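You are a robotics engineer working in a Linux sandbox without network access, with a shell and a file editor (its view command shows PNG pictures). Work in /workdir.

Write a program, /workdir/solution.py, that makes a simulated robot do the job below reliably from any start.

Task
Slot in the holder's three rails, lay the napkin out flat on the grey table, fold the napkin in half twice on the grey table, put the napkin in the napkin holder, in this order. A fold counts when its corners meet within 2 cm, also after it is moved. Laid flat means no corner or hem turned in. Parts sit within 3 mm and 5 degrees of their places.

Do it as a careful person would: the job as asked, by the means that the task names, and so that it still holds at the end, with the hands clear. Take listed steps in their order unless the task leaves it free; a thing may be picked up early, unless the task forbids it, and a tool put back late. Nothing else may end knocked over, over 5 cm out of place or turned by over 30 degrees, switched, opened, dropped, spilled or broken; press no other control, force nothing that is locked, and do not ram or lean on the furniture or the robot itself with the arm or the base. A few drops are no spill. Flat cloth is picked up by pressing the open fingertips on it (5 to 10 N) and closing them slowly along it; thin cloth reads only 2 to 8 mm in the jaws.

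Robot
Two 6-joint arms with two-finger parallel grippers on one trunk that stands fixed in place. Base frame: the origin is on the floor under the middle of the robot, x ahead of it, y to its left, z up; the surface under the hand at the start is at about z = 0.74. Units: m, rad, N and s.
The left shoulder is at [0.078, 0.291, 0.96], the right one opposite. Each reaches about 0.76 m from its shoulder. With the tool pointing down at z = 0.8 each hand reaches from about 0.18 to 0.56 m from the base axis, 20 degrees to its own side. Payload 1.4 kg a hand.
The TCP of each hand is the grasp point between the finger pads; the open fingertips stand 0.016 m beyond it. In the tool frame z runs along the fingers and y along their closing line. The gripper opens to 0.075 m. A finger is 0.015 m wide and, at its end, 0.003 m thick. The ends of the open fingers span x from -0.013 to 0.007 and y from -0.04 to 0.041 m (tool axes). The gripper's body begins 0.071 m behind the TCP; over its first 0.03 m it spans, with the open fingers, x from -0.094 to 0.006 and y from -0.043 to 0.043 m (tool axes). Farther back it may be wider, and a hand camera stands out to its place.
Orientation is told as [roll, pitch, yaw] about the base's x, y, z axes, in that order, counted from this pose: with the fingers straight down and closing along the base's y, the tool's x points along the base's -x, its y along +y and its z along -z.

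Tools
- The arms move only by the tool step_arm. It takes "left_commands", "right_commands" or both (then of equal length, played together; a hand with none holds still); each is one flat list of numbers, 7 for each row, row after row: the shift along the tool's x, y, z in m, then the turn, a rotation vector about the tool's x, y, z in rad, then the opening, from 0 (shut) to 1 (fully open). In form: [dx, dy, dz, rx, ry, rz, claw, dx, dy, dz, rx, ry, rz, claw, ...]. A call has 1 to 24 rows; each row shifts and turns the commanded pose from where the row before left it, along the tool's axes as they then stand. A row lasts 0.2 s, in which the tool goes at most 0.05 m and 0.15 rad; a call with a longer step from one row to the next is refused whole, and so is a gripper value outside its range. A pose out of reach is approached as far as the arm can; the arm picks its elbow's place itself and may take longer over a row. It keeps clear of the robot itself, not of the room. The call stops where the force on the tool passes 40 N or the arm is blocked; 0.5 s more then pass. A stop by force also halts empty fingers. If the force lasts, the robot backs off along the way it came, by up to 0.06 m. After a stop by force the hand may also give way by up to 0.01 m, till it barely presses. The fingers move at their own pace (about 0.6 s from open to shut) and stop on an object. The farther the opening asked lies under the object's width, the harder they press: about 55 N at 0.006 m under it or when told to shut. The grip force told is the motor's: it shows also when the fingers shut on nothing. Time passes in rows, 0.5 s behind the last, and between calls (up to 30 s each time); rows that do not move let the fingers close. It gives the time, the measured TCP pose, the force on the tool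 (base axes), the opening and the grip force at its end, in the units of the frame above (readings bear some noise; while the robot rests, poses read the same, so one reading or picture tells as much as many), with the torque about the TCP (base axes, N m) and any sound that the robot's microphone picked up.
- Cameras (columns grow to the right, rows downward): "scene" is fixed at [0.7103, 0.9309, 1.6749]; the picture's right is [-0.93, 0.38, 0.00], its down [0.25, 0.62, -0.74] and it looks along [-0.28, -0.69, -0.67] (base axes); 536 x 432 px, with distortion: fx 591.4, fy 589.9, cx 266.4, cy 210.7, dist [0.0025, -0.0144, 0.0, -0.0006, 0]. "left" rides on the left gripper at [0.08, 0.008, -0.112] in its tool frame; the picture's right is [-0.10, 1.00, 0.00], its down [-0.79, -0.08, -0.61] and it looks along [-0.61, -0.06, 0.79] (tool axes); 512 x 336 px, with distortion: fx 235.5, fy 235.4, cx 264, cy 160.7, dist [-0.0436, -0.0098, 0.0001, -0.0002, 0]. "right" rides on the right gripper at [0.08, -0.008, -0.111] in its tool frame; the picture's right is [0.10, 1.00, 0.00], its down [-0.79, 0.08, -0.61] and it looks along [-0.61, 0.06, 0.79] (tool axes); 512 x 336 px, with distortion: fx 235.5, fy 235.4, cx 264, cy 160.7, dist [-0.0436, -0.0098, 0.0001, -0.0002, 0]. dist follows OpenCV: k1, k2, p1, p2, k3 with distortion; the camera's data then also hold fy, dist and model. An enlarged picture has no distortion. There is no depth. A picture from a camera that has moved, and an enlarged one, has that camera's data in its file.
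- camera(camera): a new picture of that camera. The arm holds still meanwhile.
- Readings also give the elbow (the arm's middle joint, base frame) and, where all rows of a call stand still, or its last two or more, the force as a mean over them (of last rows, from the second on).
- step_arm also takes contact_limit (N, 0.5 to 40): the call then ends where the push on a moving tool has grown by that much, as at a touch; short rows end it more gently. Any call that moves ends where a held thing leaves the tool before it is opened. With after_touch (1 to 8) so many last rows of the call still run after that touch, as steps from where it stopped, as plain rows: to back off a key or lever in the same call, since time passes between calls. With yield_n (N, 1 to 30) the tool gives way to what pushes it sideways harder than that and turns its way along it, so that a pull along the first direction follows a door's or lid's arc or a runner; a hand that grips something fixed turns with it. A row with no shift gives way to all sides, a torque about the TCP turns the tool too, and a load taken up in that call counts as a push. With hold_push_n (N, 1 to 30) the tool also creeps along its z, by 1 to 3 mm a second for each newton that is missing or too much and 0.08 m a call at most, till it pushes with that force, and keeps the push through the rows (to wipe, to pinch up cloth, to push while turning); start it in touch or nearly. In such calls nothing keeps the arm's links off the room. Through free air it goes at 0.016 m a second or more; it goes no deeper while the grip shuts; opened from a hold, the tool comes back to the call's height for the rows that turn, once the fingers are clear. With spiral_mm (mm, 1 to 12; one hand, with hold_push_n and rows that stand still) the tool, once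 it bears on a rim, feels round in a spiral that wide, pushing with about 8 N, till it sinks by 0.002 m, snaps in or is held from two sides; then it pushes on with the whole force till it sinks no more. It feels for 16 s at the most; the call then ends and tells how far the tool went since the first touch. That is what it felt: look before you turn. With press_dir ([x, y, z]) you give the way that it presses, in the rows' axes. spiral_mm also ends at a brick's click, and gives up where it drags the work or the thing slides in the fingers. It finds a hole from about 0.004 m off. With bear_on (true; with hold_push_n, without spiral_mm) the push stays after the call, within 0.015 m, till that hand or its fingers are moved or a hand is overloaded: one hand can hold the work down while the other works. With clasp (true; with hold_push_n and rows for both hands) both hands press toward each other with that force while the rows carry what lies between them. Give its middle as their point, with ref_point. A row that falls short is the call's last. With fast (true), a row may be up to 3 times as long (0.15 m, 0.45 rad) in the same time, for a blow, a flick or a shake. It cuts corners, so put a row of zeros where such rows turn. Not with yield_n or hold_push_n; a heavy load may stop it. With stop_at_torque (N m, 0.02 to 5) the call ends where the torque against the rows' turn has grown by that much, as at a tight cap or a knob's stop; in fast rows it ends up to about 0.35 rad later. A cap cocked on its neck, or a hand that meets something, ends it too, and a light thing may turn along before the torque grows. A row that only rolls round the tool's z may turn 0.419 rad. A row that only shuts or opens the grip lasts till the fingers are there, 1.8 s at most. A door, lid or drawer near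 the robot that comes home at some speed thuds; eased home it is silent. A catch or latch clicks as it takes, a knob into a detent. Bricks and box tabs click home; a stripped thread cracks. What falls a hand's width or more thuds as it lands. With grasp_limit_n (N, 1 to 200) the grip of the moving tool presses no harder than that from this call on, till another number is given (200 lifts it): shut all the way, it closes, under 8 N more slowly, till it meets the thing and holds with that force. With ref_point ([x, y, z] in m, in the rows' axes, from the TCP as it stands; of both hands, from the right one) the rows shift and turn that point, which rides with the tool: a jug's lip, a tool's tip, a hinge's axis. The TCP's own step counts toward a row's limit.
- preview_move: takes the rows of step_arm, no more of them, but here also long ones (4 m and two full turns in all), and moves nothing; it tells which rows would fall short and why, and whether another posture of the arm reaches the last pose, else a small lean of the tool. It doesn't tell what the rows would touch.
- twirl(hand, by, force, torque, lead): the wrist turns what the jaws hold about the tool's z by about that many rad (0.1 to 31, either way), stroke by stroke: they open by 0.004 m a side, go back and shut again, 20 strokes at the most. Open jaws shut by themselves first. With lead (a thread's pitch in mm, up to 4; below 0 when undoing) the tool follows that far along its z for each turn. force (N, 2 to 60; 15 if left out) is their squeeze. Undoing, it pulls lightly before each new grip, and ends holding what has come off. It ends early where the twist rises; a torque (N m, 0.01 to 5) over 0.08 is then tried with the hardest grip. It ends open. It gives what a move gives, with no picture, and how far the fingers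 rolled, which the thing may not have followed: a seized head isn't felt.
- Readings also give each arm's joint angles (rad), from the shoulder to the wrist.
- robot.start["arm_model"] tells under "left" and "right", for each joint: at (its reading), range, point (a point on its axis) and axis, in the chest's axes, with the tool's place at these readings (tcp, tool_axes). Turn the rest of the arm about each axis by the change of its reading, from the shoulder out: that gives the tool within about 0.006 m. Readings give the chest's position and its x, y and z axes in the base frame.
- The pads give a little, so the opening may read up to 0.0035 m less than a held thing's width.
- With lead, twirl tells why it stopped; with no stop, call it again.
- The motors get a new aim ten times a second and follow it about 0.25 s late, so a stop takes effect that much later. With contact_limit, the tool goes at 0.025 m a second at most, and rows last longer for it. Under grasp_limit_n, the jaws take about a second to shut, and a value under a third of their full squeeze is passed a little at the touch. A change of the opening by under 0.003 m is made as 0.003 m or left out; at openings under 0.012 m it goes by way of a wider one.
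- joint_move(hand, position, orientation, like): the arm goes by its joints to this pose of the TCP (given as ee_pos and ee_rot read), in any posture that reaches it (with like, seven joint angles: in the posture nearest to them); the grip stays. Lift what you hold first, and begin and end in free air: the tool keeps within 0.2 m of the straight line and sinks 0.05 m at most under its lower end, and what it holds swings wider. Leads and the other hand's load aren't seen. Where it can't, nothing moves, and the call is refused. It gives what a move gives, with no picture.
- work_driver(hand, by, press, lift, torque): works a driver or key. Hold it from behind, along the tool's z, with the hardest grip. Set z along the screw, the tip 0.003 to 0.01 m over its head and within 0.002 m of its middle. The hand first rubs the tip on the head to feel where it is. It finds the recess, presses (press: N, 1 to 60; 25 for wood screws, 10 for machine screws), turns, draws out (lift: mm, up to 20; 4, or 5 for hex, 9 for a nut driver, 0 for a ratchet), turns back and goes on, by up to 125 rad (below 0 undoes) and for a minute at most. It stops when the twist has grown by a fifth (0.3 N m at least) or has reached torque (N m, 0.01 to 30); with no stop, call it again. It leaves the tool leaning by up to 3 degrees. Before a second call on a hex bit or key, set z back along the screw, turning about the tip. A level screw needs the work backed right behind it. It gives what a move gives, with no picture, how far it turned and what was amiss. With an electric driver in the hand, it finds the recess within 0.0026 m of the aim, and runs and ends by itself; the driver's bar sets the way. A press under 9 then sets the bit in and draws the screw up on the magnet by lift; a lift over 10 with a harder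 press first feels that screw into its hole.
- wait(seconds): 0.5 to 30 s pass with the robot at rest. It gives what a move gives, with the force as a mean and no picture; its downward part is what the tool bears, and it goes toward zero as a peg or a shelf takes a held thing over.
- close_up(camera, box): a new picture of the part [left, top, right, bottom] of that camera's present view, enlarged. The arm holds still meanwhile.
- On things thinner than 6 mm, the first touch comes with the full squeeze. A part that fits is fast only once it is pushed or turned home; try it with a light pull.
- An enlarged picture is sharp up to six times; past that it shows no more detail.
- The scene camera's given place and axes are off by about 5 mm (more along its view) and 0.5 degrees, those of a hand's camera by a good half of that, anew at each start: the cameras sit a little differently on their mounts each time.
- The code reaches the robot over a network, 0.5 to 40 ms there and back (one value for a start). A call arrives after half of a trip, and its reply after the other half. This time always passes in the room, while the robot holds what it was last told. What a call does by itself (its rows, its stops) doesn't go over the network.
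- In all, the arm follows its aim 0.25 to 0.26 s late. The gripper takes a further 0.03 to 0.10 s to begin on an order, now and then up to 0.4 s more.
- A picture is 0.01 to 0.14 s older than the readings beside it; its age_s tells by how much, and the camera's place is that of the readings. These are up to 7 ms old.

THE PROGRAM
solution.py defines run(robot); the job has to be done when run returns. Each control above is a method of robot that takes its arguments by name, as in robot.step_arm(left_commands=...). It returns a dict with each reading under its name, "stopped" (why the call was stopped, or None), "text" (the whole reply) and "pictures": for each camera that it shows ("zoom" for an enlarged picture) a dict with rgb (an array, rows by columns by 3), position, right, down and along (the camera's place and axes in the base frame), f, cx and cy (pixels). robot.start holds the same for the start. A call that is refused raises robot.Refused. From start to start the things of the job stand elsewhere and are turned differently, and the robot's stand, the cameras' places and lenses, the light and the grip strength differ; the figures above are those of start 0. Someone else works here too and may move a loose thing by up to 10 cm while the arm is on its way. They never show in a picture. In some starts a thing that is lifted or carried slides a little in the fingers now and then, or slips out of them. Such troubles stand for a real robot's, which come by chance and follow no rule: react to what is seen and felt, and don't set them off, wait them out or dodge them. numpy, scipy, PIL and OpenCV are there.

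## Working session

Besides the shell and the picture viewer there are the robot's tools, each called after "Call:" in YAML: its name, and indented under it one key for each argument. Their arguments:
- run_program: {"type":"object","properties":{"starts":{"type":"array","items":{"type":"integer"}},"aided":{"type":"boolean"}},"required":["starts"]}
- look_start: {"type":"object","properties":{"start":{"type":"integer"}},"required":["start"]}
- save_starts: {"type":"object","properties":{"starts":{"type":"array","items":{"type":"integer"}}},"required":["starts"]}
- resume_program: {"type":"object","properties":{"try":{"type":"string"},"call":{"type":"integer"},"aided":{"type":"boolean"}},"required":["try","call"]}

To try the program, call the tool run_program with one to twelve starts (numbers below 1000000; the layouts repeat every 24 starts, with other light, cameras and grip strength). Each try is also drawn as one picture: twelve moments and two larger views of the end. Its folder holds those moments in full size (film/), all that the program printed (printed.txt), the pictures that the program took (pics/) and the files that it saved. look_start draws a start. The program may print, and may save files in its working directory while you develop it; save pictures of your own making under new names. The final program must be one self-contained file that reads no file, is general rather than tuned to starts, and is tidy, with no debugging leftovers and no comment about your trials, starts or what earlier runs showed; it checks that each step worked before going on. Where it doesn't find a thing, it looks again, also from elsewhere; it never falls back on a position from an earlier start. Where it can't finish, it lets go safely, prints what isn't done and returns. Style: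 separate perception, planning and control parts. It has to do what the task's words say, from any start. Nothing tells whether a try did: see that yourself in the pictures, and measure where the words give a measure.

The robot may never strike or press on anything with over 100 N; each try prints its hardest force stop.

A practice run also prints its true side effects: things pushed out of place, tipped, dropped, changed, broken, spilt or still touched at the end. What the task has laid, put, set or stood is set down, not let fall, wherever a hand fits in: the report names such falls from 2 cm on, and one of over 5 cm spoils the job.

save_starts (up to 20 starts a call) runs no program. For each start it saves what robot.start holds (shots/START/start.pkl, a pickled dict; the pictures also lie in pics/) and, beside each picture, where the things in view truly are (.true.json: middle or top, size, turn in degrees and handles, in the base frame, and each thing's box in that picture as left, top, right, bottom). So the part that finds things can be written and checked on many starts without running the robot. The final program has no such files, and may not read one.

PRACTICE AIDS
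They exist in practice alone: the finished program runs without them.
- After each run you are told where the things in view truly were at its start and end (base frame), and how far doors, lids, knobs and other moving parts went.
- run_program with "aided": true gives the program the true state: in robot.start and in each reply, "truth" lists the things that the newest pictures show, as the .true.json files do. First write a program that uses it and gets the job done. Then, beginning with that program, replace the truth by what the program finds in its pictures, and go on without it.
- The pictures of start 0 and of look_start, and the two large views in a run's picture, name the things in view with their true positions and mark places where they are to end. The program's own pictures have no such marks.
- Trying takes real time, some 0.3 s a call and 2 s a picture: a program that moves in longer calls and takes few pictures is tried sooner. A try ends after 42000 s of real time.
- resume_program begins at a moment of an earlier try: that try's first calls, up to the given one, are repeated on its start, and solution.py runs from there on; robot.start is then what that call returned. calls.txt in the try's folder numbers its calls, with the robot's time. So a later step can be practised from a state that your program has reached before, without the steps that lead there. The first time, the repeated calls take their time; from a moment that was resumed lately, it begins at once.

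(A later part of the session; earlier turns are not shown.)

```bash
cd /workdir && ls && wc -l parts/* && cat exp_full.py && cat build.py
```

```text
an1.py
an10.py
an11.py
an12.py
an13.py
an14.py
an2.py
an3.py
an4.py
an5.py
an6.py
an7.py
an8.py
an9.py
build.py
coll.pkl
crop.py
ds.pkl
ds.py
ds1.log
ds1.pkl
ds2.pkl
dv.py
e1.py
e2.py
e3.py
ed.py
err.pkl
err2.pkl
exp.py
exp_full.py
expc.py
fz.py
gr.py
grid.py
lg.sh
lib.py
lying.pkl
mock.py
mock2.py
parts
parts_039
parts_043
parts_049
parts_050
pics
pin.py
plan.py
rt.py
runs
sheet.py
shots
solution.py
st.py
start0
sv.py
t1.py
t10.py
t11.py
t12.py
t13.py
t14.py
t15.py
t16.py
t17.py
t18.py
t19.py
t2.py
t20.py
t21.py
t22.py
t23.py
t24.py
t25.py
t26.py
t27.py
t28.py
t29.py
t3.py
t30.py
t31.py
t32.py
t33.py
t4.py
t5.py
t6.py
t7.py
t8.py
t9.py
v.py
view
zc.py
    18 parts/base0.py
    93 parts/dev.py
    35 parts/p00_head.py
    63 parts/p05_dev.py
    91 parts/p10_geometry.py
   182 parts/p20_view.py
   100 parts/p22_holder.py
    93 parts/p24_calibration.py
   116 parts/p26_rails.py
   119 parts/p30_napkin.py
    62 parts/p32_sheet.py
   108 parts/p40_kin.py
   108 parts/p42_poses.py
   168 parts/p44_grips.py
    97 parts/p46_slots.py
   239 parts/p60_control.py
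   134 parts/p70_job.py
   145 parts/p72_cloth.py
   173 parts/p74_spread.py
   233 parts/p76_rails.py
   149 parts/p78_fold.py
    37 parts/p90_run.py
  2563 total
def run(robot):
    DEV['limit']=1800; DEV['truth']=robot.start.get('truth'); b=Bench(Counted(robot)); k=start_number()
    def judge(b,sheet,layers):
        DEV['peep']=False; t=truth('napkin')
        if not t: return False
        c=corners_true(); sides=np.linalg.norm(c-np.roll(c,1,0),axis=1); gaps=np.sort(np.linalg.norm(c[:,None]-c[None],axis=-1)[np.triu_indices(4,1)])
        if layers>1:
            DEV['tag']=f'surveyL{layers:.0f}'; b.survey(sheet.frame.p)
            return gaps[1]<.025 if layers==2 else gaps[-1]<.035
        return t[0]['lies_open']>=.96 and sides.min()>.317
    DEV['judge']=judge
    try:
        b.find_holder(); checkpoint(b,'cal'); RailFitter(b).fit_all(); checkpoint(b,'rails')
        for _ in range(3):
            f=Folder(b); q=f.fold_twice(Spreader(b).lay_flat())
            if q is not None: log('DONE',f.put_in_holder(q)); break
    except KeyboardInterrupt: log('watchdog')
    except Halt as e: log('HALT',e)
    except Exception:
        import traceback; log('ERROR',traceback.format_exc())
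import sys,glob,re
src=''.join(open(f).read() for f in sorted(glob.glob('/workdir/parts/p[0-9]*.py')))
if len(sys.argv)>1 and sys.argv[1]!='final':
    for a in sys.argv[1:]: src+='\n'+open(a).read()
else:
    src=''.join(l for l in src.splitlines(True) if not l.rstrip().endswith('#DEV'))
open('/workdir/solution.py','w').write(src); compile(src,'solution.py','exec'); print(len(src.splitlines()),'lines')
```

```bash
cd /workdir && cat parts/p72*.py parts/p74*.py
```

```text
# =============================================================================
# The job: handling cloth
# =============================================================================

def tilted(pose, angle):
    """The pose with one finger lowered and the other raised."""
    return pose.turned(angle * unit(np.cross(pose.R[:, 1], UP)), pose @ FINGERTIP)


class ClothHands:
    """Pinches, lifts and lays the napkin."""

    PRESS = 8.0
    HOLDS = 0.0006

    def __init__(self, bench):
        self.bench, self.rig = bench, bench.rig

    def holding(self):
        return [arm for arm in self.bench.arms if arm.opening == 0 and arm.width > self.HOLDS]

    def touch_down(self, poses):
        """Lowers the fingertips from just over the table onto it. Gives the poses at the height where they stand."""
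        for depth in (0.006, 0.014):
            down = {arm: Way(pose.shifted(-depth * UP)) for arm, pose in poses.items()
                    if depth < 0.01 or arm.miss[2] > -0.003}
            if down and not self.rig.move(down, speed=0.006, free=False):
                break
        for arm in poses:
            arm.stay()
        return {arm: tip_pose(arm.tip, pose.R) for arm, pose in poses.items()}

    def rock(self, standing, on_table=()):
        """Presses the standing fingertips down, and rocks them till both bear."""
        self.rig.move(*[{arm: Way(tilted(pose, 0.01 * part), push=-self.PRESS * UP) for arm, pose in standing.items()}
                        for part in (1.0, 1.1, -1.0, -1.1, 0.0, 0.1)], speed=0.05, free=False)
        for arm in standing:
            log('  pressed', arm.name, ((arm.tip - standing[arm] @ FINGERTIP) * 1000).round(1), 'tilt %.1f' % np.degrees(arm.pose.R[2, 1]))  #DEV
            if arm in on_table:
                self.bench.calibration.add_touch(arm, TABLE_Z + 0.001)
            arm.stay()
            arm.lead[:3] = 0.0

    def pinch(self, poses, opening, on_table=(), within=np.inf, sweep=(0.0, 0.0, 0.0)):
        """Presses the open fingertips on the cloth, and shuts them while the hands shift by sweep.

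        Gives the arms that hold none."""
        rig = self.rig
        if not rig.move({arm: Way(pose.shifted(0.015 * UP), opening) for arm, pose in poses.items()}, speed=0.025, settle=0.002):
            self.withdraw(poses)
            return list(poses)
        standing = self.touch_down(poses)
        slips = {arm: at_height(standing[arm].p - pose.p, 0.0) for arm, pose in poses.items()}
        log('  slips', {a.name: (s @ poses[a].R[:, 1] * 1000).round(1) for a, s in slips.items()})  #DEV
        if any(abs(slips[arm] @ pose.R[:, 1]) > within for arm, pose in poses.items()):
            rig.move({arm: Way(arm.goal.shifted(0.012 * UP)) for arm in poses}, speed=0.012)
            rig.move({arm: Way(pose.shifted(0.015 * UP - slips[arm])) for arm, pose in poses.items()}, speed=0.025, settle=0.002)
            standing = self.touch_down({arm: pose.shifted(-slips[arm]) for arm, pose in poses.items()})
            log('  slips', {a.name: ((standing[a].p - p.p) @ p.R[:, 1] * 1000).round(1) for a, p in poses.items()})  #DEV
        self.rock(standing, on_table)
        ends = {arm: arm.goal.shifted(sweep) for arm in poses}
        for press in self.PRESS * np.array([0.9, 0.4, 0.1, -0.1]):
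            done = rig.move({arm: Way(end, 0.0, -press * UP) for arm, end in ends.items()},
                            *[{arm: Way(push=-(press - less) * UP) for arm in poses} for less in (0.4, 0.8)],
                            speed=0.009, free=False)
            if done and all(arm.squeeze > 30 or arm.width < self.HOLDS for arm in poses):
                break
        rig.move({arm: Way(arm.goal.shifted(0.012 * UP)) for arm in poses}, speed=0.012)
        peep(rig, 'shut', poses)  #DEV
        log('  widths', {a.name: a.width for a in poses}, opening)  #DEV
        return [arm for arm in poses if arm not in self.holding()]

    def unpinch(self, arms, opening):
        """Undoes a pinch: the fingertips press the cloth flat again as they open."""
        self.rig.move({arm: Way(arm.goal.shifted(-0.012 * UP), push=-4.0 * UP) for arm in arms},
                      {arm: Way(opening=opening, push=-4.2 * UP) for arm in arms}, speed=0.009, free=False)
        self.withdraw(arms)

    def withdraw(self, arms):
        for arm in arms:
            arm.stay()
        self.rig.move({arm: Way(arm.goal.shifted(0.015 * UP)) for arm in arms},
                      {arm: Way(backed_off(arm.goal.shifted(0.04 * UP), 0.04)) for arm in arms}, speed=0.025)

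    def let_go(self, arms, opening=0.04):
        self.rig.move({arm: Way(arm.goal.shifted(0.001 * UP), opening) for arm in arms},
                      *[{arm: Way(arm.goal.shifted(rise * UP)) for arm in arms} for rise in (0.002, 0.004)], speed=0.025)
        self.withdraw(arms)

    def draw_out(self, poses, ahead):
        """Sets pinches down at these poses and opens them under pressure, so that the finger ahead draws the pleat flat."""
        rig = self.rig
        rig.move({arm: Way(pose.shifted(0.006 * UP)) for arm, pose in poses.items()}, speed=0.012, free=False)
        standing = self.touch_down(poses)
        peep(rig, 'stood', poses)  #DEV
        rig.move(*[{arm: Way(pose.turned(0.03 * np.cross(UP, ahead), pose @ FINGERTIP).shifted(opening / 2 * ahead), opening, pull * ahead - 5 * UP)
                    for arm, pose in standing.items()} for opening, pull in ((0.0, 1.5), (0.05, 2.0))], speed=0.009, free=False)
        peep(rig, 'half', poses); log('  drawn', {a.name: ((a.tip - p @ FINGERTIP) @ ahead * 1000).round(1).item() for a, p in standing.items()})  #DEV
        self.rock({arm: tip_pose(arm.tip, pose.R) for arm, pose in poses.items()})
        rig.move({arm: Way(arm.goal.shifted(0.01 * ahead), JAW_TRAVEL, -0.8 * self.PRESS * UP) for arm in poses}, speed=0.009, free=False)
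        peep(rig, 'drawn', poses)  #DEV
        self.withdraw(poses)

    def slide(self, spots, motion):
        """Presses the open fingertips on one of these spots, and slides the cloth by a motion. Tells whether a hand could."""
        plan = plan_slide(self.bench.arms, spots, motion, self.bench.holder)
        log('SLIDE', plan and (plan[0].name, (plan[1][0] @ FINGERTIP).round(3), (plan[1][-1] @ FINGERTIP).round(3), round(motion.yaw, 2)))  #DEV
        if plan is None:
            return False
        arm, poses = plan
        self.bench.rest([self.rig.other(arm)])
        self.bench.travel({arm: hovering(poses[0])}, 0.065)
        self.rig.go(arm, poses[0].shifted(0.015 * UP), speed=0.025, settle=0.003)
        self.rock(self.touch_down({arm: poses[0]}))
        slip = arm.tip - poses[0] @ FINGERTIP
        self.rig.move(*[{arm: Way(pose.shifted(slip), push=-6.0 * UP)} for pose in poses[1:]], speed=0.012, free=False)
        self.withdraw([arm])
        return True

    @staticmethod
    def abreast(yaws, middle, across, span, tilt=0.0):
        """The leg that holds the hands so far apart about a middle; across points to the left hand.

        tilt leans the fingers away from the robot. They lean toward each other as the span and the arms' reach need it."""
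        leg = {}
        for arm, yaw in yaws.items():
            tip = middle + arm.side * span / 2 * across
            lean = np.clip(max(4 * (0.28 - span), 9 * (norm((tip - arm.chain.base)[:2]) - 0.485)), 0.0, 0.6)
            leg[arm] = Way(tip_pose(tip, rot(-tilt * across) @ tool_axes(yaw, -arm.side * lean * across)))
        return leg

    def stretch(self, yaws, middle, across, span, most):
        """Draws the hands apart till the cloth between them is taut. Gives that span."""
        left, right = self.rig.left, self.rig.right
        reached = (left.tip - right.tip) @ across
        while span < most and len(self.holding()) == 2:
            span, before = min(span + 0.015, most), reached
            self.rig.move(self.abreast(yaws, middle, across, span), speed=0.015, free=False)
            reached = (left.tip - right.tip) @ across
            log(f'  stretch {span:.3f} reached {reached:.3f}', left.width, right.width)  #DEV
            if reached < span - 0.014 or reached < min(span - 0.006, before + 0.008):
                return reached - 0.004
        return span


class Spreader:
    """Lays the napkin out flat: takes two corners, lets it hang from them and draws it down on the table.

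    A pinched hem keeps a curl toward its underside, and lands open only when that side comes up. So the hems are taken
    in turn, and every other round turns the napkin over."""

    HANG, FREE = 0.32, NAPKIN_SIDE - Grip.CREST - 0.031
    FULL_SPAN = 0.285
    ACROSS = direction(np.pi / 2)
    ROUNDS = 40

    def __init__(self, bench, shun=()):
        self.bench, self.rig, self.hands = bench, bench.rig, ClothHands(bench)
        self.shun, self.turn_over, self.slides = list(shun), False, 0

    def lay_flat(self):
        """Gives the napkin as a sheet, once it lies flat."""
        bench, best, stale, stacked = self.bench, 0.0, 0, bool(self.shun)
        for _ in range(self.ROUNDS):
            DEV['round'] = _  #DEV
            sheet = bench.check_sheet(self.middle, SPREAD)
            if sheet is not None:
                checkpoint(bench, f'flat_{DEV["calls"]}')  #DEV
                return sheet
            DEV['tag'] = f'survey{_}'  #DEV
            napkin = bench.survey(self.middle)
            checkpoint(bench, f'round_{DEV["calls"]}')  #DEV
            if napkin is None or not napkin.found:
                raise Halt("the napkin was not found")
            share = napkin.area / NAPKIN_SIDE ** 2
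            best, stale = (share, 0) if share > best + 0.04 else (best, stale + 1)
            log(f'AREA {share:.2f}')  #DEV
            afresh = stale > (5 if best < 0.75 else 11)
            self.try_once(napkin, Grip.NARROW if share < 0.62 and (stale % 2 or stacked) else Grip.WIDE, afresh)
            best, stacked = best * (not afresh), stacked and self.slides > 0
            stale -= self.slides > 0
        raise Halt("the napkin is not laid out flat")

    @property
    def near(self):
        """How far ahead the near hem is to lie, for the left hand to reach the far one."""
        x, y, _ = self.bench.holder.p
        return max(np.interp(y, (0.15, 0.2), (0.22, 0.245)), x - TABLE_BEFORE + 0.008)

    @property
    def middle(self):
        return self.place(self.near + NAPKIN_SIDE / 2, 0.0)

    def place(self, x, height, width=NAPKIN_SIDE):
        """The middle of a hem that lies across the table, beside the holder."""
        return np.array([x, min(self.bench.holder.p[1] - BASE_HALF - 0.04, 0.04) - max(width, NAPKIN_SIDE) / 2, TABLE_Z + height])

    def aim(self, grips):
        """Hovers over the grips and finds their tips again from close by. Tells whether the cloth is still there."""
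        self.bench.travel({grip.arm: hovering(grip.pose) for grip in grips}, JAW_TRAVEL)
        DEV['tag'] = 'hover'  #DEV
        for grip in grips:
            sight = Sight(self.rig.look(grip.arm.name))
            region = np.linalg.norm(TABLE_CHART.points(TABLE_Z) - grip.point, axis=-1) < 0.06
            near = [corner for corner in sight.corners(region)
                    if norm(corner.point - grip.corner.point) < 0.04 and corner.inward @ grip.corner.inward > 0.6]
            corner = min(near, key=lambda c: c.flaw + 50 * norm(c.point - grip.corner.point), default=None)
            if corner is not None and corner.flaw < 3.5:
                log('  re-aim', grip.arm.name, ((corner.point - grip.corner.point) * 1000).round(), f'{grip.corner.flaw:.1f} -> {corner.flaw:.1f}')  #DEV
                corner.flaw = min(corner.flaw, grip.corner.flaw)
                grip.corner = corner
            if not grip.place(sight.cloth | ~sight.known & region, self.bench.holder):
                return False
        return True

    def take(self, grips):
        """Pinches the cloth at the grips. Gives those that hold it."""
        empty = grips
        for tilt in (0.0, 0.02, -0.02):
            if not empty or not self.aim(empty):
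                break
            arms = self.hands.pinch({grip.arm: tilted(grip.pose, tilt) for grip in empty}, grips[0].opening,
                                    [grip.arm for grip in empty if grip.corner.flaw < 1.8])
            empty = [grip for grip in empty if grip.arm in arms]
        return [grip for grip in grips if grip not in empty]

    def tow(self, arm):
        """Lets the napkin hang from one hand and lays it down across the table."""
        first, last = self.place(0.42, self.HANG) + 0.1 * self.ACROSS, self.place(0.42, 0.015) - 0.2 * self.ACROSS
        if arm is self.rig.left:
            first[1], last[1] = max(last[1], -0.22), first[1] + 0.03
        yaw = np.clip(tool_yaw(arm.goal), *np.sort([-1.6 * arm.side, 0.6 * arm.side]))
        self.rig.go(arm, arm.goal.shifted(max(0.0, TABLE_Z + 0.1 - arm.tip[2]) * UP))
        self.bench.rest([self.rig.other(arm)])
        self.bench.travel({arm: carry_pose(first, yaw)})
        self.rig.go(arm, carry_pose(last, yaw), speed=0.03)
        self.hands.let_go([arm], 0.04)

    def hang(self, grips, top):
        """Lifts both grips till the hem hangs across at top, and draws it taut. Gives the hands' yaws and span."""
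        rig, hands = self.rig, self.hands
        begin = {grip.arm: tool_yaw(grip.pose) for grip in grips}
        yaws = {grip.arm: begin[grip.arm] + wrap(-grip.arm.side * np.pi / 2 - heading(grip.hem)) for grip in grips}
        line, middle = rig.left.tip - rig.right.tip, at_height((rig.left.tip + rig.right.tip) / 2, TABLE_Z + 0.12)
        span = min(norm(line) - 0.005, 0.33)
        rig.move({arm: Way(arm.goal.shifted(0.08 * UP)) for arm in yaws},
                 *[hands.abreast({arm: begin[arm] + part * (yaws[arm] - begin[arm]) for arm in yaws}, middle + part * (top - middle),
                                 direction(heading(line) + part * wrap(np.pi / 2 - heading(line))), span + part * max(0.0, 0.18 - span))
                   for part in (0.25, 0.5, 0.75, 1.0)], speed=0.03)
        span = hands.stretch(yaws, top, self.ACROSS, max(span, 0.18), 0.4)
        zoom(rig, 'z-hang', top - 0.15 * UP, 0.2); log(f'HANG span {span:.3f} yaws {np.round(list(yaws.values()), 2)}')  #DEV
        return yaws, span

    def draw_down(self, yaws, span, stations):
        """Takes both hands through stations of x, height and tilt. Tells whether they still hold the napkin."""
        if len(self.hands.holding()) == 2:
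            self.rig.move(*[self.hands.abreast(yaws, self.place(x, height, span + 0.025), self.ACROSS, span, tilt)
                            for x, height, tilt in stations], speed=0.025, free=False)
        return len(self.hands.holding()) == 2

    def lay(self, grips, sense):
        """Draws the hanging napkin down on the table, away from the robot (sense 1) or toward it (-1).

        Gives where each hand landed, or None if one lost it."""
        if sense > 0:
            first, last, tilt = 0.205, self.near + self.FREE, 0.0
        else:
            first, last, tilt = self.near + 0.41, self.near + NAPKIN_SIDE - self.FREE - 0.03 * self.turn_over, 0.8
        yaws, span = self.hang(grips, self.place(first + 0.08 * sense, self.HANG))
        touched = (last - sense * (self.FREE - 0.03), self.FREE - 0.015, 0.7 * tilt)
        stations = [(first, self.FREE + 0.04, tilt), (first, self.FREE + 0.02, tilt), *np.linspace(touched, (last, 0.012, 0.45 * sense), 5)]
        if not self.draw_down(yaws, span, stations):
            return None
        ends, ahead = {arm: at_height(arm.tip, TABLE_Z) for arm in yaws}, sense * direction(0.0)
        poses = {arm: pinch_pose(arm, end + 0.04 * ahead, yaws[arm], 0.14, self.bench.holder)[0] for arm, end in ends.items()}
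        if self.turn_over or None in poses.values() or not self.FULL_SPAN < span < NAPKIN_SIDE:
            log('  let go', [p is None for p in poses.values()])  #DEV
            self.hands.let_go(list(yaws))
        else:
            DEV['peep'] = 'judge' in DEV; peep(self.rig, 'landed', yaws); log('FIX')  #DEV
            self.hands.draw_out({arm: pose.shifted(-0.035 * ahead) for arm, pose in poses.items()}, ahead)
            DEV['peep'] = False  #DEV
        return ends

    def try_once(self, napkin, opening, afresh):
        """Takes the napkin up and lays it down again; afresh, by one corner alone. Slides it nearer first where that pays."""
        bench, holder = self.bench, self.bench.holder
        hems = [] if afresh else likely_hems(napkin, self.shun)
        cost, grips = choose_grips(napkin, hems, bench.arms, holder, opening)
        log('  hems', [(round(c, 1), a.point[:2].round(2).tolist(), b.point[:2].round(2).tolist()) for c, a, b in hems[:3]], round(cost, 1))  #DEV
        if hems and cost > hems[0][0] + 1.2 and self.slides < 2:
            motion = bring_within_reach(napkin, *hems[0][1:], holder)
            if self.hands.slide(napkin.spots(unit(motion @ napkin.centre - napkin.centre)), motion):
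                self.shun, self.slides = [(motion @ place, cost) for place, cost in self.shun], self.slides + 1
                return
        grips, self.slides = grips or choose_tow(napkin, bench.arms, holder, opening, self.shun), 0
        if not grips:
            raise Halt("the napkin lies out of reach")
        sense = 1 if len(grips) == 2 and trails_near(grips, napkin) != self.turn_over else -1
        log('GRIPS', [(g.corner.point[:2].round(3).tolist(), round(g.corner.flaw, 1), round(float(g.cost), 2)) for g in grips], f"{'away' if sense > 0 else 'toward'}{'f' * self.turn_over}{'n' * (opening < .05)}{'*' * (len(grips) == 2 and hold_hem(grips))}:{corner_ids(grips)}")  #DEV
        bench.rest([self.rig.other(grips[0].arm)] if len(grips) == 1 else [])
        held = self.take(grips)
        if len(held) < len(grips) and (not held or napkin.area > 0.4 * NAPKIN_SIDE ** 2):
            log('TAKE failed')  #DEV
            for grip in held:
                self.hands.unpinch([grip.arm], opening)
            self.shun += [(grip.corner.point, 1.5) for grip in grips if grip not in held]
            return
        ends = self.lay(held, sense) if len(held) == 2 else None
        if ends is not None:
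            self.shun, self.turn_over = [(end + [0.03 * sense, 0.0, 0.0], 2.0) for end in ends.values()], not self.turn_over
            return
        for arm in self.hands.holding():
            log('TOW')  #DEV
            self.tow(arm)
        self.shun, self.turn_over = [], False
```

```bash
cd /workdir && cat parts/p78*.py parts/p90*.py
```

```text
class Folder:
    """Folds the napkin in half: pinches up its middle line, lifts that, and lays both halves down behind it."""

    TILT = 0.5
    HALF = NAPKIN_SIDE / 2 - 0.001

    def __init__(self, bench):
        self.bench, self.rig, self.hands = bench, bench.rig, ClothHands(bench)

    def look_over(self, arm, sheet, yaw, z):
        """The sheet, which stands so high, as this arm's camera sees it from above. None if it is not there."""
        pose = view_pose(arm, sheet.frame.p - (sheet.half[1] - 0.08) * direction(yaw), yaw, 0.3, 0.25)
        if pose is None:
            return sheet
        self.bench.travel({arm: pose}, JAW_TRAVEL)
        DEV['tag'] = 'over'  #DEV
        points = sheet.outline_in(Sight(self.rig.look(arm.name), z))
        seen = sheet.fitted(points) if len(points) > 150 else None
        if seen: log('  over', arm.name, len(points), ((sheet.frame.inverse() @ seen.frame).p * 1000).round(1), round(seen.frame.yaw - sheet.frame.yaw, 3), (seen.half * 2000).round())  #DEV
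        return seen if seen is not None and norm(seen.frame.p - sheet.frame.p) < 0.04 else None

    def find_middle(self, arm, sheet, pose):
        """Where the middle line ends on this arm's side: it looks at both corners, with the hand standing as in pose.

        The sheet's x runs across the middle line. Gives None if it sees neither corner."""
        side, found = np.sign((sheet.frame.inverse() @ pose.p)[1]), []
        seen = self.look_over(arm, sheet, tool_yaw(pose), TABLE_Z + 0.002)
        if seen is None:
            return None
        for run in (0.13, 0.1, 0.07, 0.04, 0.0):
            raised = carry_pose(pose @ FINGERTIP + (0.1 - 0.3 * run) * UP, tool_yaw(pose), np.clip(pose.R[:, 2] @ direction(tool_yaw(pose)), -0.3, 0.3))
            hovers = {end: arm.chain.solve(raised.shifted(end * run * sheet.frame.R[:, 0]))[0] for end in (-1, 1)}
            if all(arm.chain.off_stand(q) > 0.035 for q in hovers.values()):
                break
        for end, q in hovers.items():
            self.bench.travel({arm: arm.chain.forward(q)}, JAW_TRAVEL)
            DEV['tag'] = 'corner'  #DEV
            points = seen.outline_in(Sight(self.rig.look(arm.name)))
            points = points[np.linalg.norm(points - seen.at(end, side), axis=1) < 0.1]
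            if len(points) > 70:
                found.append(seen.fitted(points, 1e-4).at(end, side) - end * self.HALF * seen.frame.R[:, 0])
            log('  corner', arm.name, end, run, len(points), ((found[-1] - sheet.at(0, side)) @ sheet.frame.R * 1000).round(1) if found else '')  #DEV
        return np.mean(found, axis=0) if found else None

    def lay(self, arms, crease, bite, approach):
        """Lifts the pinched line and draws it down to the pose crease, whose x points at the hems.

        bite is how far the cloth reaches up between the fingers. approach lists distances from the end, each with a height."""
        rig = self.rig
        across = heading(arms[0].tip - arms[1].tip) + np.pi / 2 if len(arms) == 2 else heading(arms[0].pose.R[:, 1])
        line = flat_pose(at_height(np.mean([arm.tip for arm in arms], axis=0), TABLE_Z + 0.012), crease.yaw + wrap(across - crease.yaw, np.pi))
        holds = {arm: line.inverse() @ tip_pose(at_height(arm.tip, (arm.goal @ FINGERTIP)[2]), arm.pose.R) for arm in arms}

        def legs(frames):
            return [{arm: Way(frame @ hold) for arm, hold in holds.items()} for frame in frames]

        def station(back, height, tilt=self.TILT):
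            frames = [crease @ Pose([bite + back, 0.0, height], rot([0.0, -tilt - more, 0.0])) for more in (0.0, 0.2, 0.4, 0.6)]
            return next((frame for frame in frames if back < 0.05 or all(arm.chain.reaches(frame @ hold) for arm, hold in holds.items())),
                        frames[-1])

        top = station(*approach[0])
        rising = [(line.toward(top, part), line.toward(top, up).p[2]) for part, up in ((0.0, 0.35), (0.15, 0.7), (0.4, 1.0), (0.7, 1.0), (1.0, 1.0))]
        rig.move(*legs([Pose(at_height(frame.p, z), frame.R) for frame, z in rising]), speed=0.02)
        zoom(rig, 'z-lifted', top.p - 0.04 * UP); log('  widths', [a.width for a in arms])  #DEV
        rig.move(*legs([station(*place) for place in (*approach[1:], (0.012, 0.025), (-0.003, 0.012))]), speed=0.015, settle=0.003)
        zoom(rig, 'z-laid', crease @ [0.08, 0, 0]); log('  widths', [a.width for a in arms])  #DEV
        rig.move({arm: Way(opening=0.018) for arm in arms},
                 *legs([station(-0.007, 0.012), station(-bite - 0.005, 0.02, 0.2), station(-bite, 0.08, 0.1)]), speed=0.012)

    def fold(self, sheet, crease, insets, opening, least):
        """Folds the sheet across its x, so that the crease lies at this pose. Jaws that hold all its layers read least or more.

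        Tells whether it got hold of the sheet."""
        rig, holder = self.rig, self.bench.holder
        ends = sorted((sheet.at(0, side) for side in (-1, 1)), key=lambda end: end[0] - end[1])
        insets = dict(zip((rig.left, rig.right), (inset * unit(sheet.frame.p - end) for inset, end in zip(insets, ends))))
        poses = plan_line({arm: end + inset for end, (arm, inset) in zip(ends, insets.items())}, holder)
        if poses is None:
            log('FOLD no plan')  #DEV
            return False
        for arm, pose in poses.items():
            self.bench.rest([rig.other(arm)])
            middle = self.find_middle(arm, sheet, pose)
            if middle is None:
                log('FOLD no middle')  #DEV
                return False
            poses[arm] = tip_pose(middle + insets[arm], pose.R)
        log('FOLD', {a.name: (p @ FINGERTIP).round(3).tolist() + [round(tool_yaw(p), 2), round(float(np.arccos(-p.R[2, 2])), 2)] for a, p in poses.items()})  #DEV
        self.bench.travel({arm: hovering(pose) for arm, pose in poses.items()}, opening)
        for _ in range(3):
            self.hands.pinch(poses, opening, within=0.0025)
            if all(arm.width >= least for arm in poses):
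                zoom(rig, 'z-pinched', sheet.frame.p)  #DEV
                free = self.HALF - opening / 2
                self.lay(list(poses), crease, opening / 2, ((free + 0.12, free + 0.042), (free - 0.03, free - 0.015)))
                return True
            self.hands.unpinch(poses, opening)
            zoom(rig, 'z-unpinched', sheet.frame.p)  #DEV
        return False

    def fold_twice(self, sheet):
        """Gives the quarter, with its x pointing from the last crease to the hems. None if a fold did not come out right."""
        bench, holder = self.bench, self.bench.holder
        half = flat_pose([0.425, min(holder.p[1] - 0.335, -0.14), TABLE_Z], -0.55)
        if not self.fold(sheet, half @ Pose([-self.HALF / 2, 0.0, 0.0]), (0.018, 0.018), 0.056, ClothHands.HOLDS):
            return None
        sheet = bench.check_sheet(half.p, HALVED)
        checkpoint(bench, f'fold1_{DEV["calls"]}'); fold_truth('FOLD1')  #DEV
        crease = flat_pose([0.32, min(holder.p[1] - 0.31, -0.16), TABLE_Z], 0.25)
        if sheet is None or not self.fold(sheet, crease, (0.018, 0.022), 0.074, 0.0021):
            return None
        sheet = bench.check_sheet(crease @ [self.HALF / 2, 0.0, 0.0], QUARTERED)
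        checkpoint(bench, f'fold2_{DEV["calls"]}'); fold_truth('FOLD2')  #DEV
        return sheet

    def take_crease(self, arm, crease, bite):
        """Pins the folded napkin with one finger, bite inside the crease, and sweeps the crease up to it with the other."""
        opening, inward = bite + 0.016, crease.R[:, 0]
        pose = pinch_pose(arm, crease.p + (bite - opening / 2) * inward, crease.yaw - np.pi / 2, 0.0, self.bench.holder)[0]
        if pose is None:
            return False
        self.bench.travel({arm: hovering(pose)}, opening)
        return not self.hands.pinch({arm: pose}, opening, within=0.003, sweep=opening / 2 * inward)

    def put_in_holder(self, sheet):
        """Turns the quarter's crease to the holder, and draws it in over the right rail. Tells whether it lies there, still folded."""
        bench, arm = self.bench, self.rig.left
        bench.look_at_holder(arm)
        beside = flat_pose([bench.holder.p[0] - 0.005, min(bench.holder.p[1] - 0.26, -0.06), TABLE_Z], bench.holder.yaw - np.pi / 2)
        for _ in range(3):
            motion = beside @ sheet.frame.inverse()
            if not self.hands.slide([sheet.at(-0.3, 0.3), sheet.frame.p], motion):
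                return False
            sheet = self.look_over(arm, Sheet(beside, sheet.half), -0.7, TABLE_Z + 0.01)
            zoom(self.rig, 'z-slid', beside.p)  #DEV
            if sheet is None:
                return False
            if abs(sheet.frame.p[0] - beside.p[0]) < 0.012 and abs(wrap(sheet.frame.yaw - beside.yaw)) < 0.15:
                break
        if not self.take_crease(arm, flat_pose(sheet.at(-1, 0), sheet.frame.yaw), 0.048):
            return False
        zoom(self.rig, 'z-taken', sheet.frame.p)  #DEV
        self.lay([arm], bench.holder @ flat_pose([0.0, 0.088, BASE_TOP], -np.pi / 2), 0.04, ((0.2, 0.068), (0.11, 0.062)))
        sheet = bench.check_sheet(bench.holder @ [0.0, 0.0, BASE_TOP], QUARTERED)
        checkpoint(bench, f'put_{DEV["calls"]}'); fold_truth('PUT')  #DEV
        return sheet is not None and np.abs(bench.holder.inverse() @ sheet.frame.p)[:2].max() < 0.03


# =============================================================================
# The job: from start to end
# =============================================================================

def stow_napkin(bench):
    """Lays the napkin flat, folds it twice and puts it in the holder. Starts over where a step goes wrong."""
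    folder = Folder(bench)
    for _ in range(4):
        quarter = folder.fold_twice(Spreader(bench).lay_flat())
        if quarter is not None and folder.put_in_holder(quarter):
            return
    raise Halt("the napkin does not lie folded in the holder")


def stand_clear(bench):
    """Lowers what a hand still holds to the table, lets go of it, and takes both hands out of the way."""
    hands = ClothHands(bench)
    for arm in hands.holding():
        bench.rig.go(arm, arm.goal.shifted((TABLE_Z + 0.01 - arm.tip[2]) * UP), speed=0.01, free=False)
        hands.let_go([arm])
    bench.rest(bench.arms)


def run(robot):
    robot = Counted(robot); DEV['limit'] = 9000; DEV['truth'] = robot.start.get('truth')  #DEV
    bench = Bench(robot)
    try:
        bench.find_holder()
        RailFitter(bench).fit_all()
        stow_napkin(bench)
    except (Halt, robot.Refused) as trouble:
        print(f"Not done: {trouble}.")
    else:
        print("Done: the rails are slotted in and the folded napkin lies in the holder.")
    stand_clear(bench)
```

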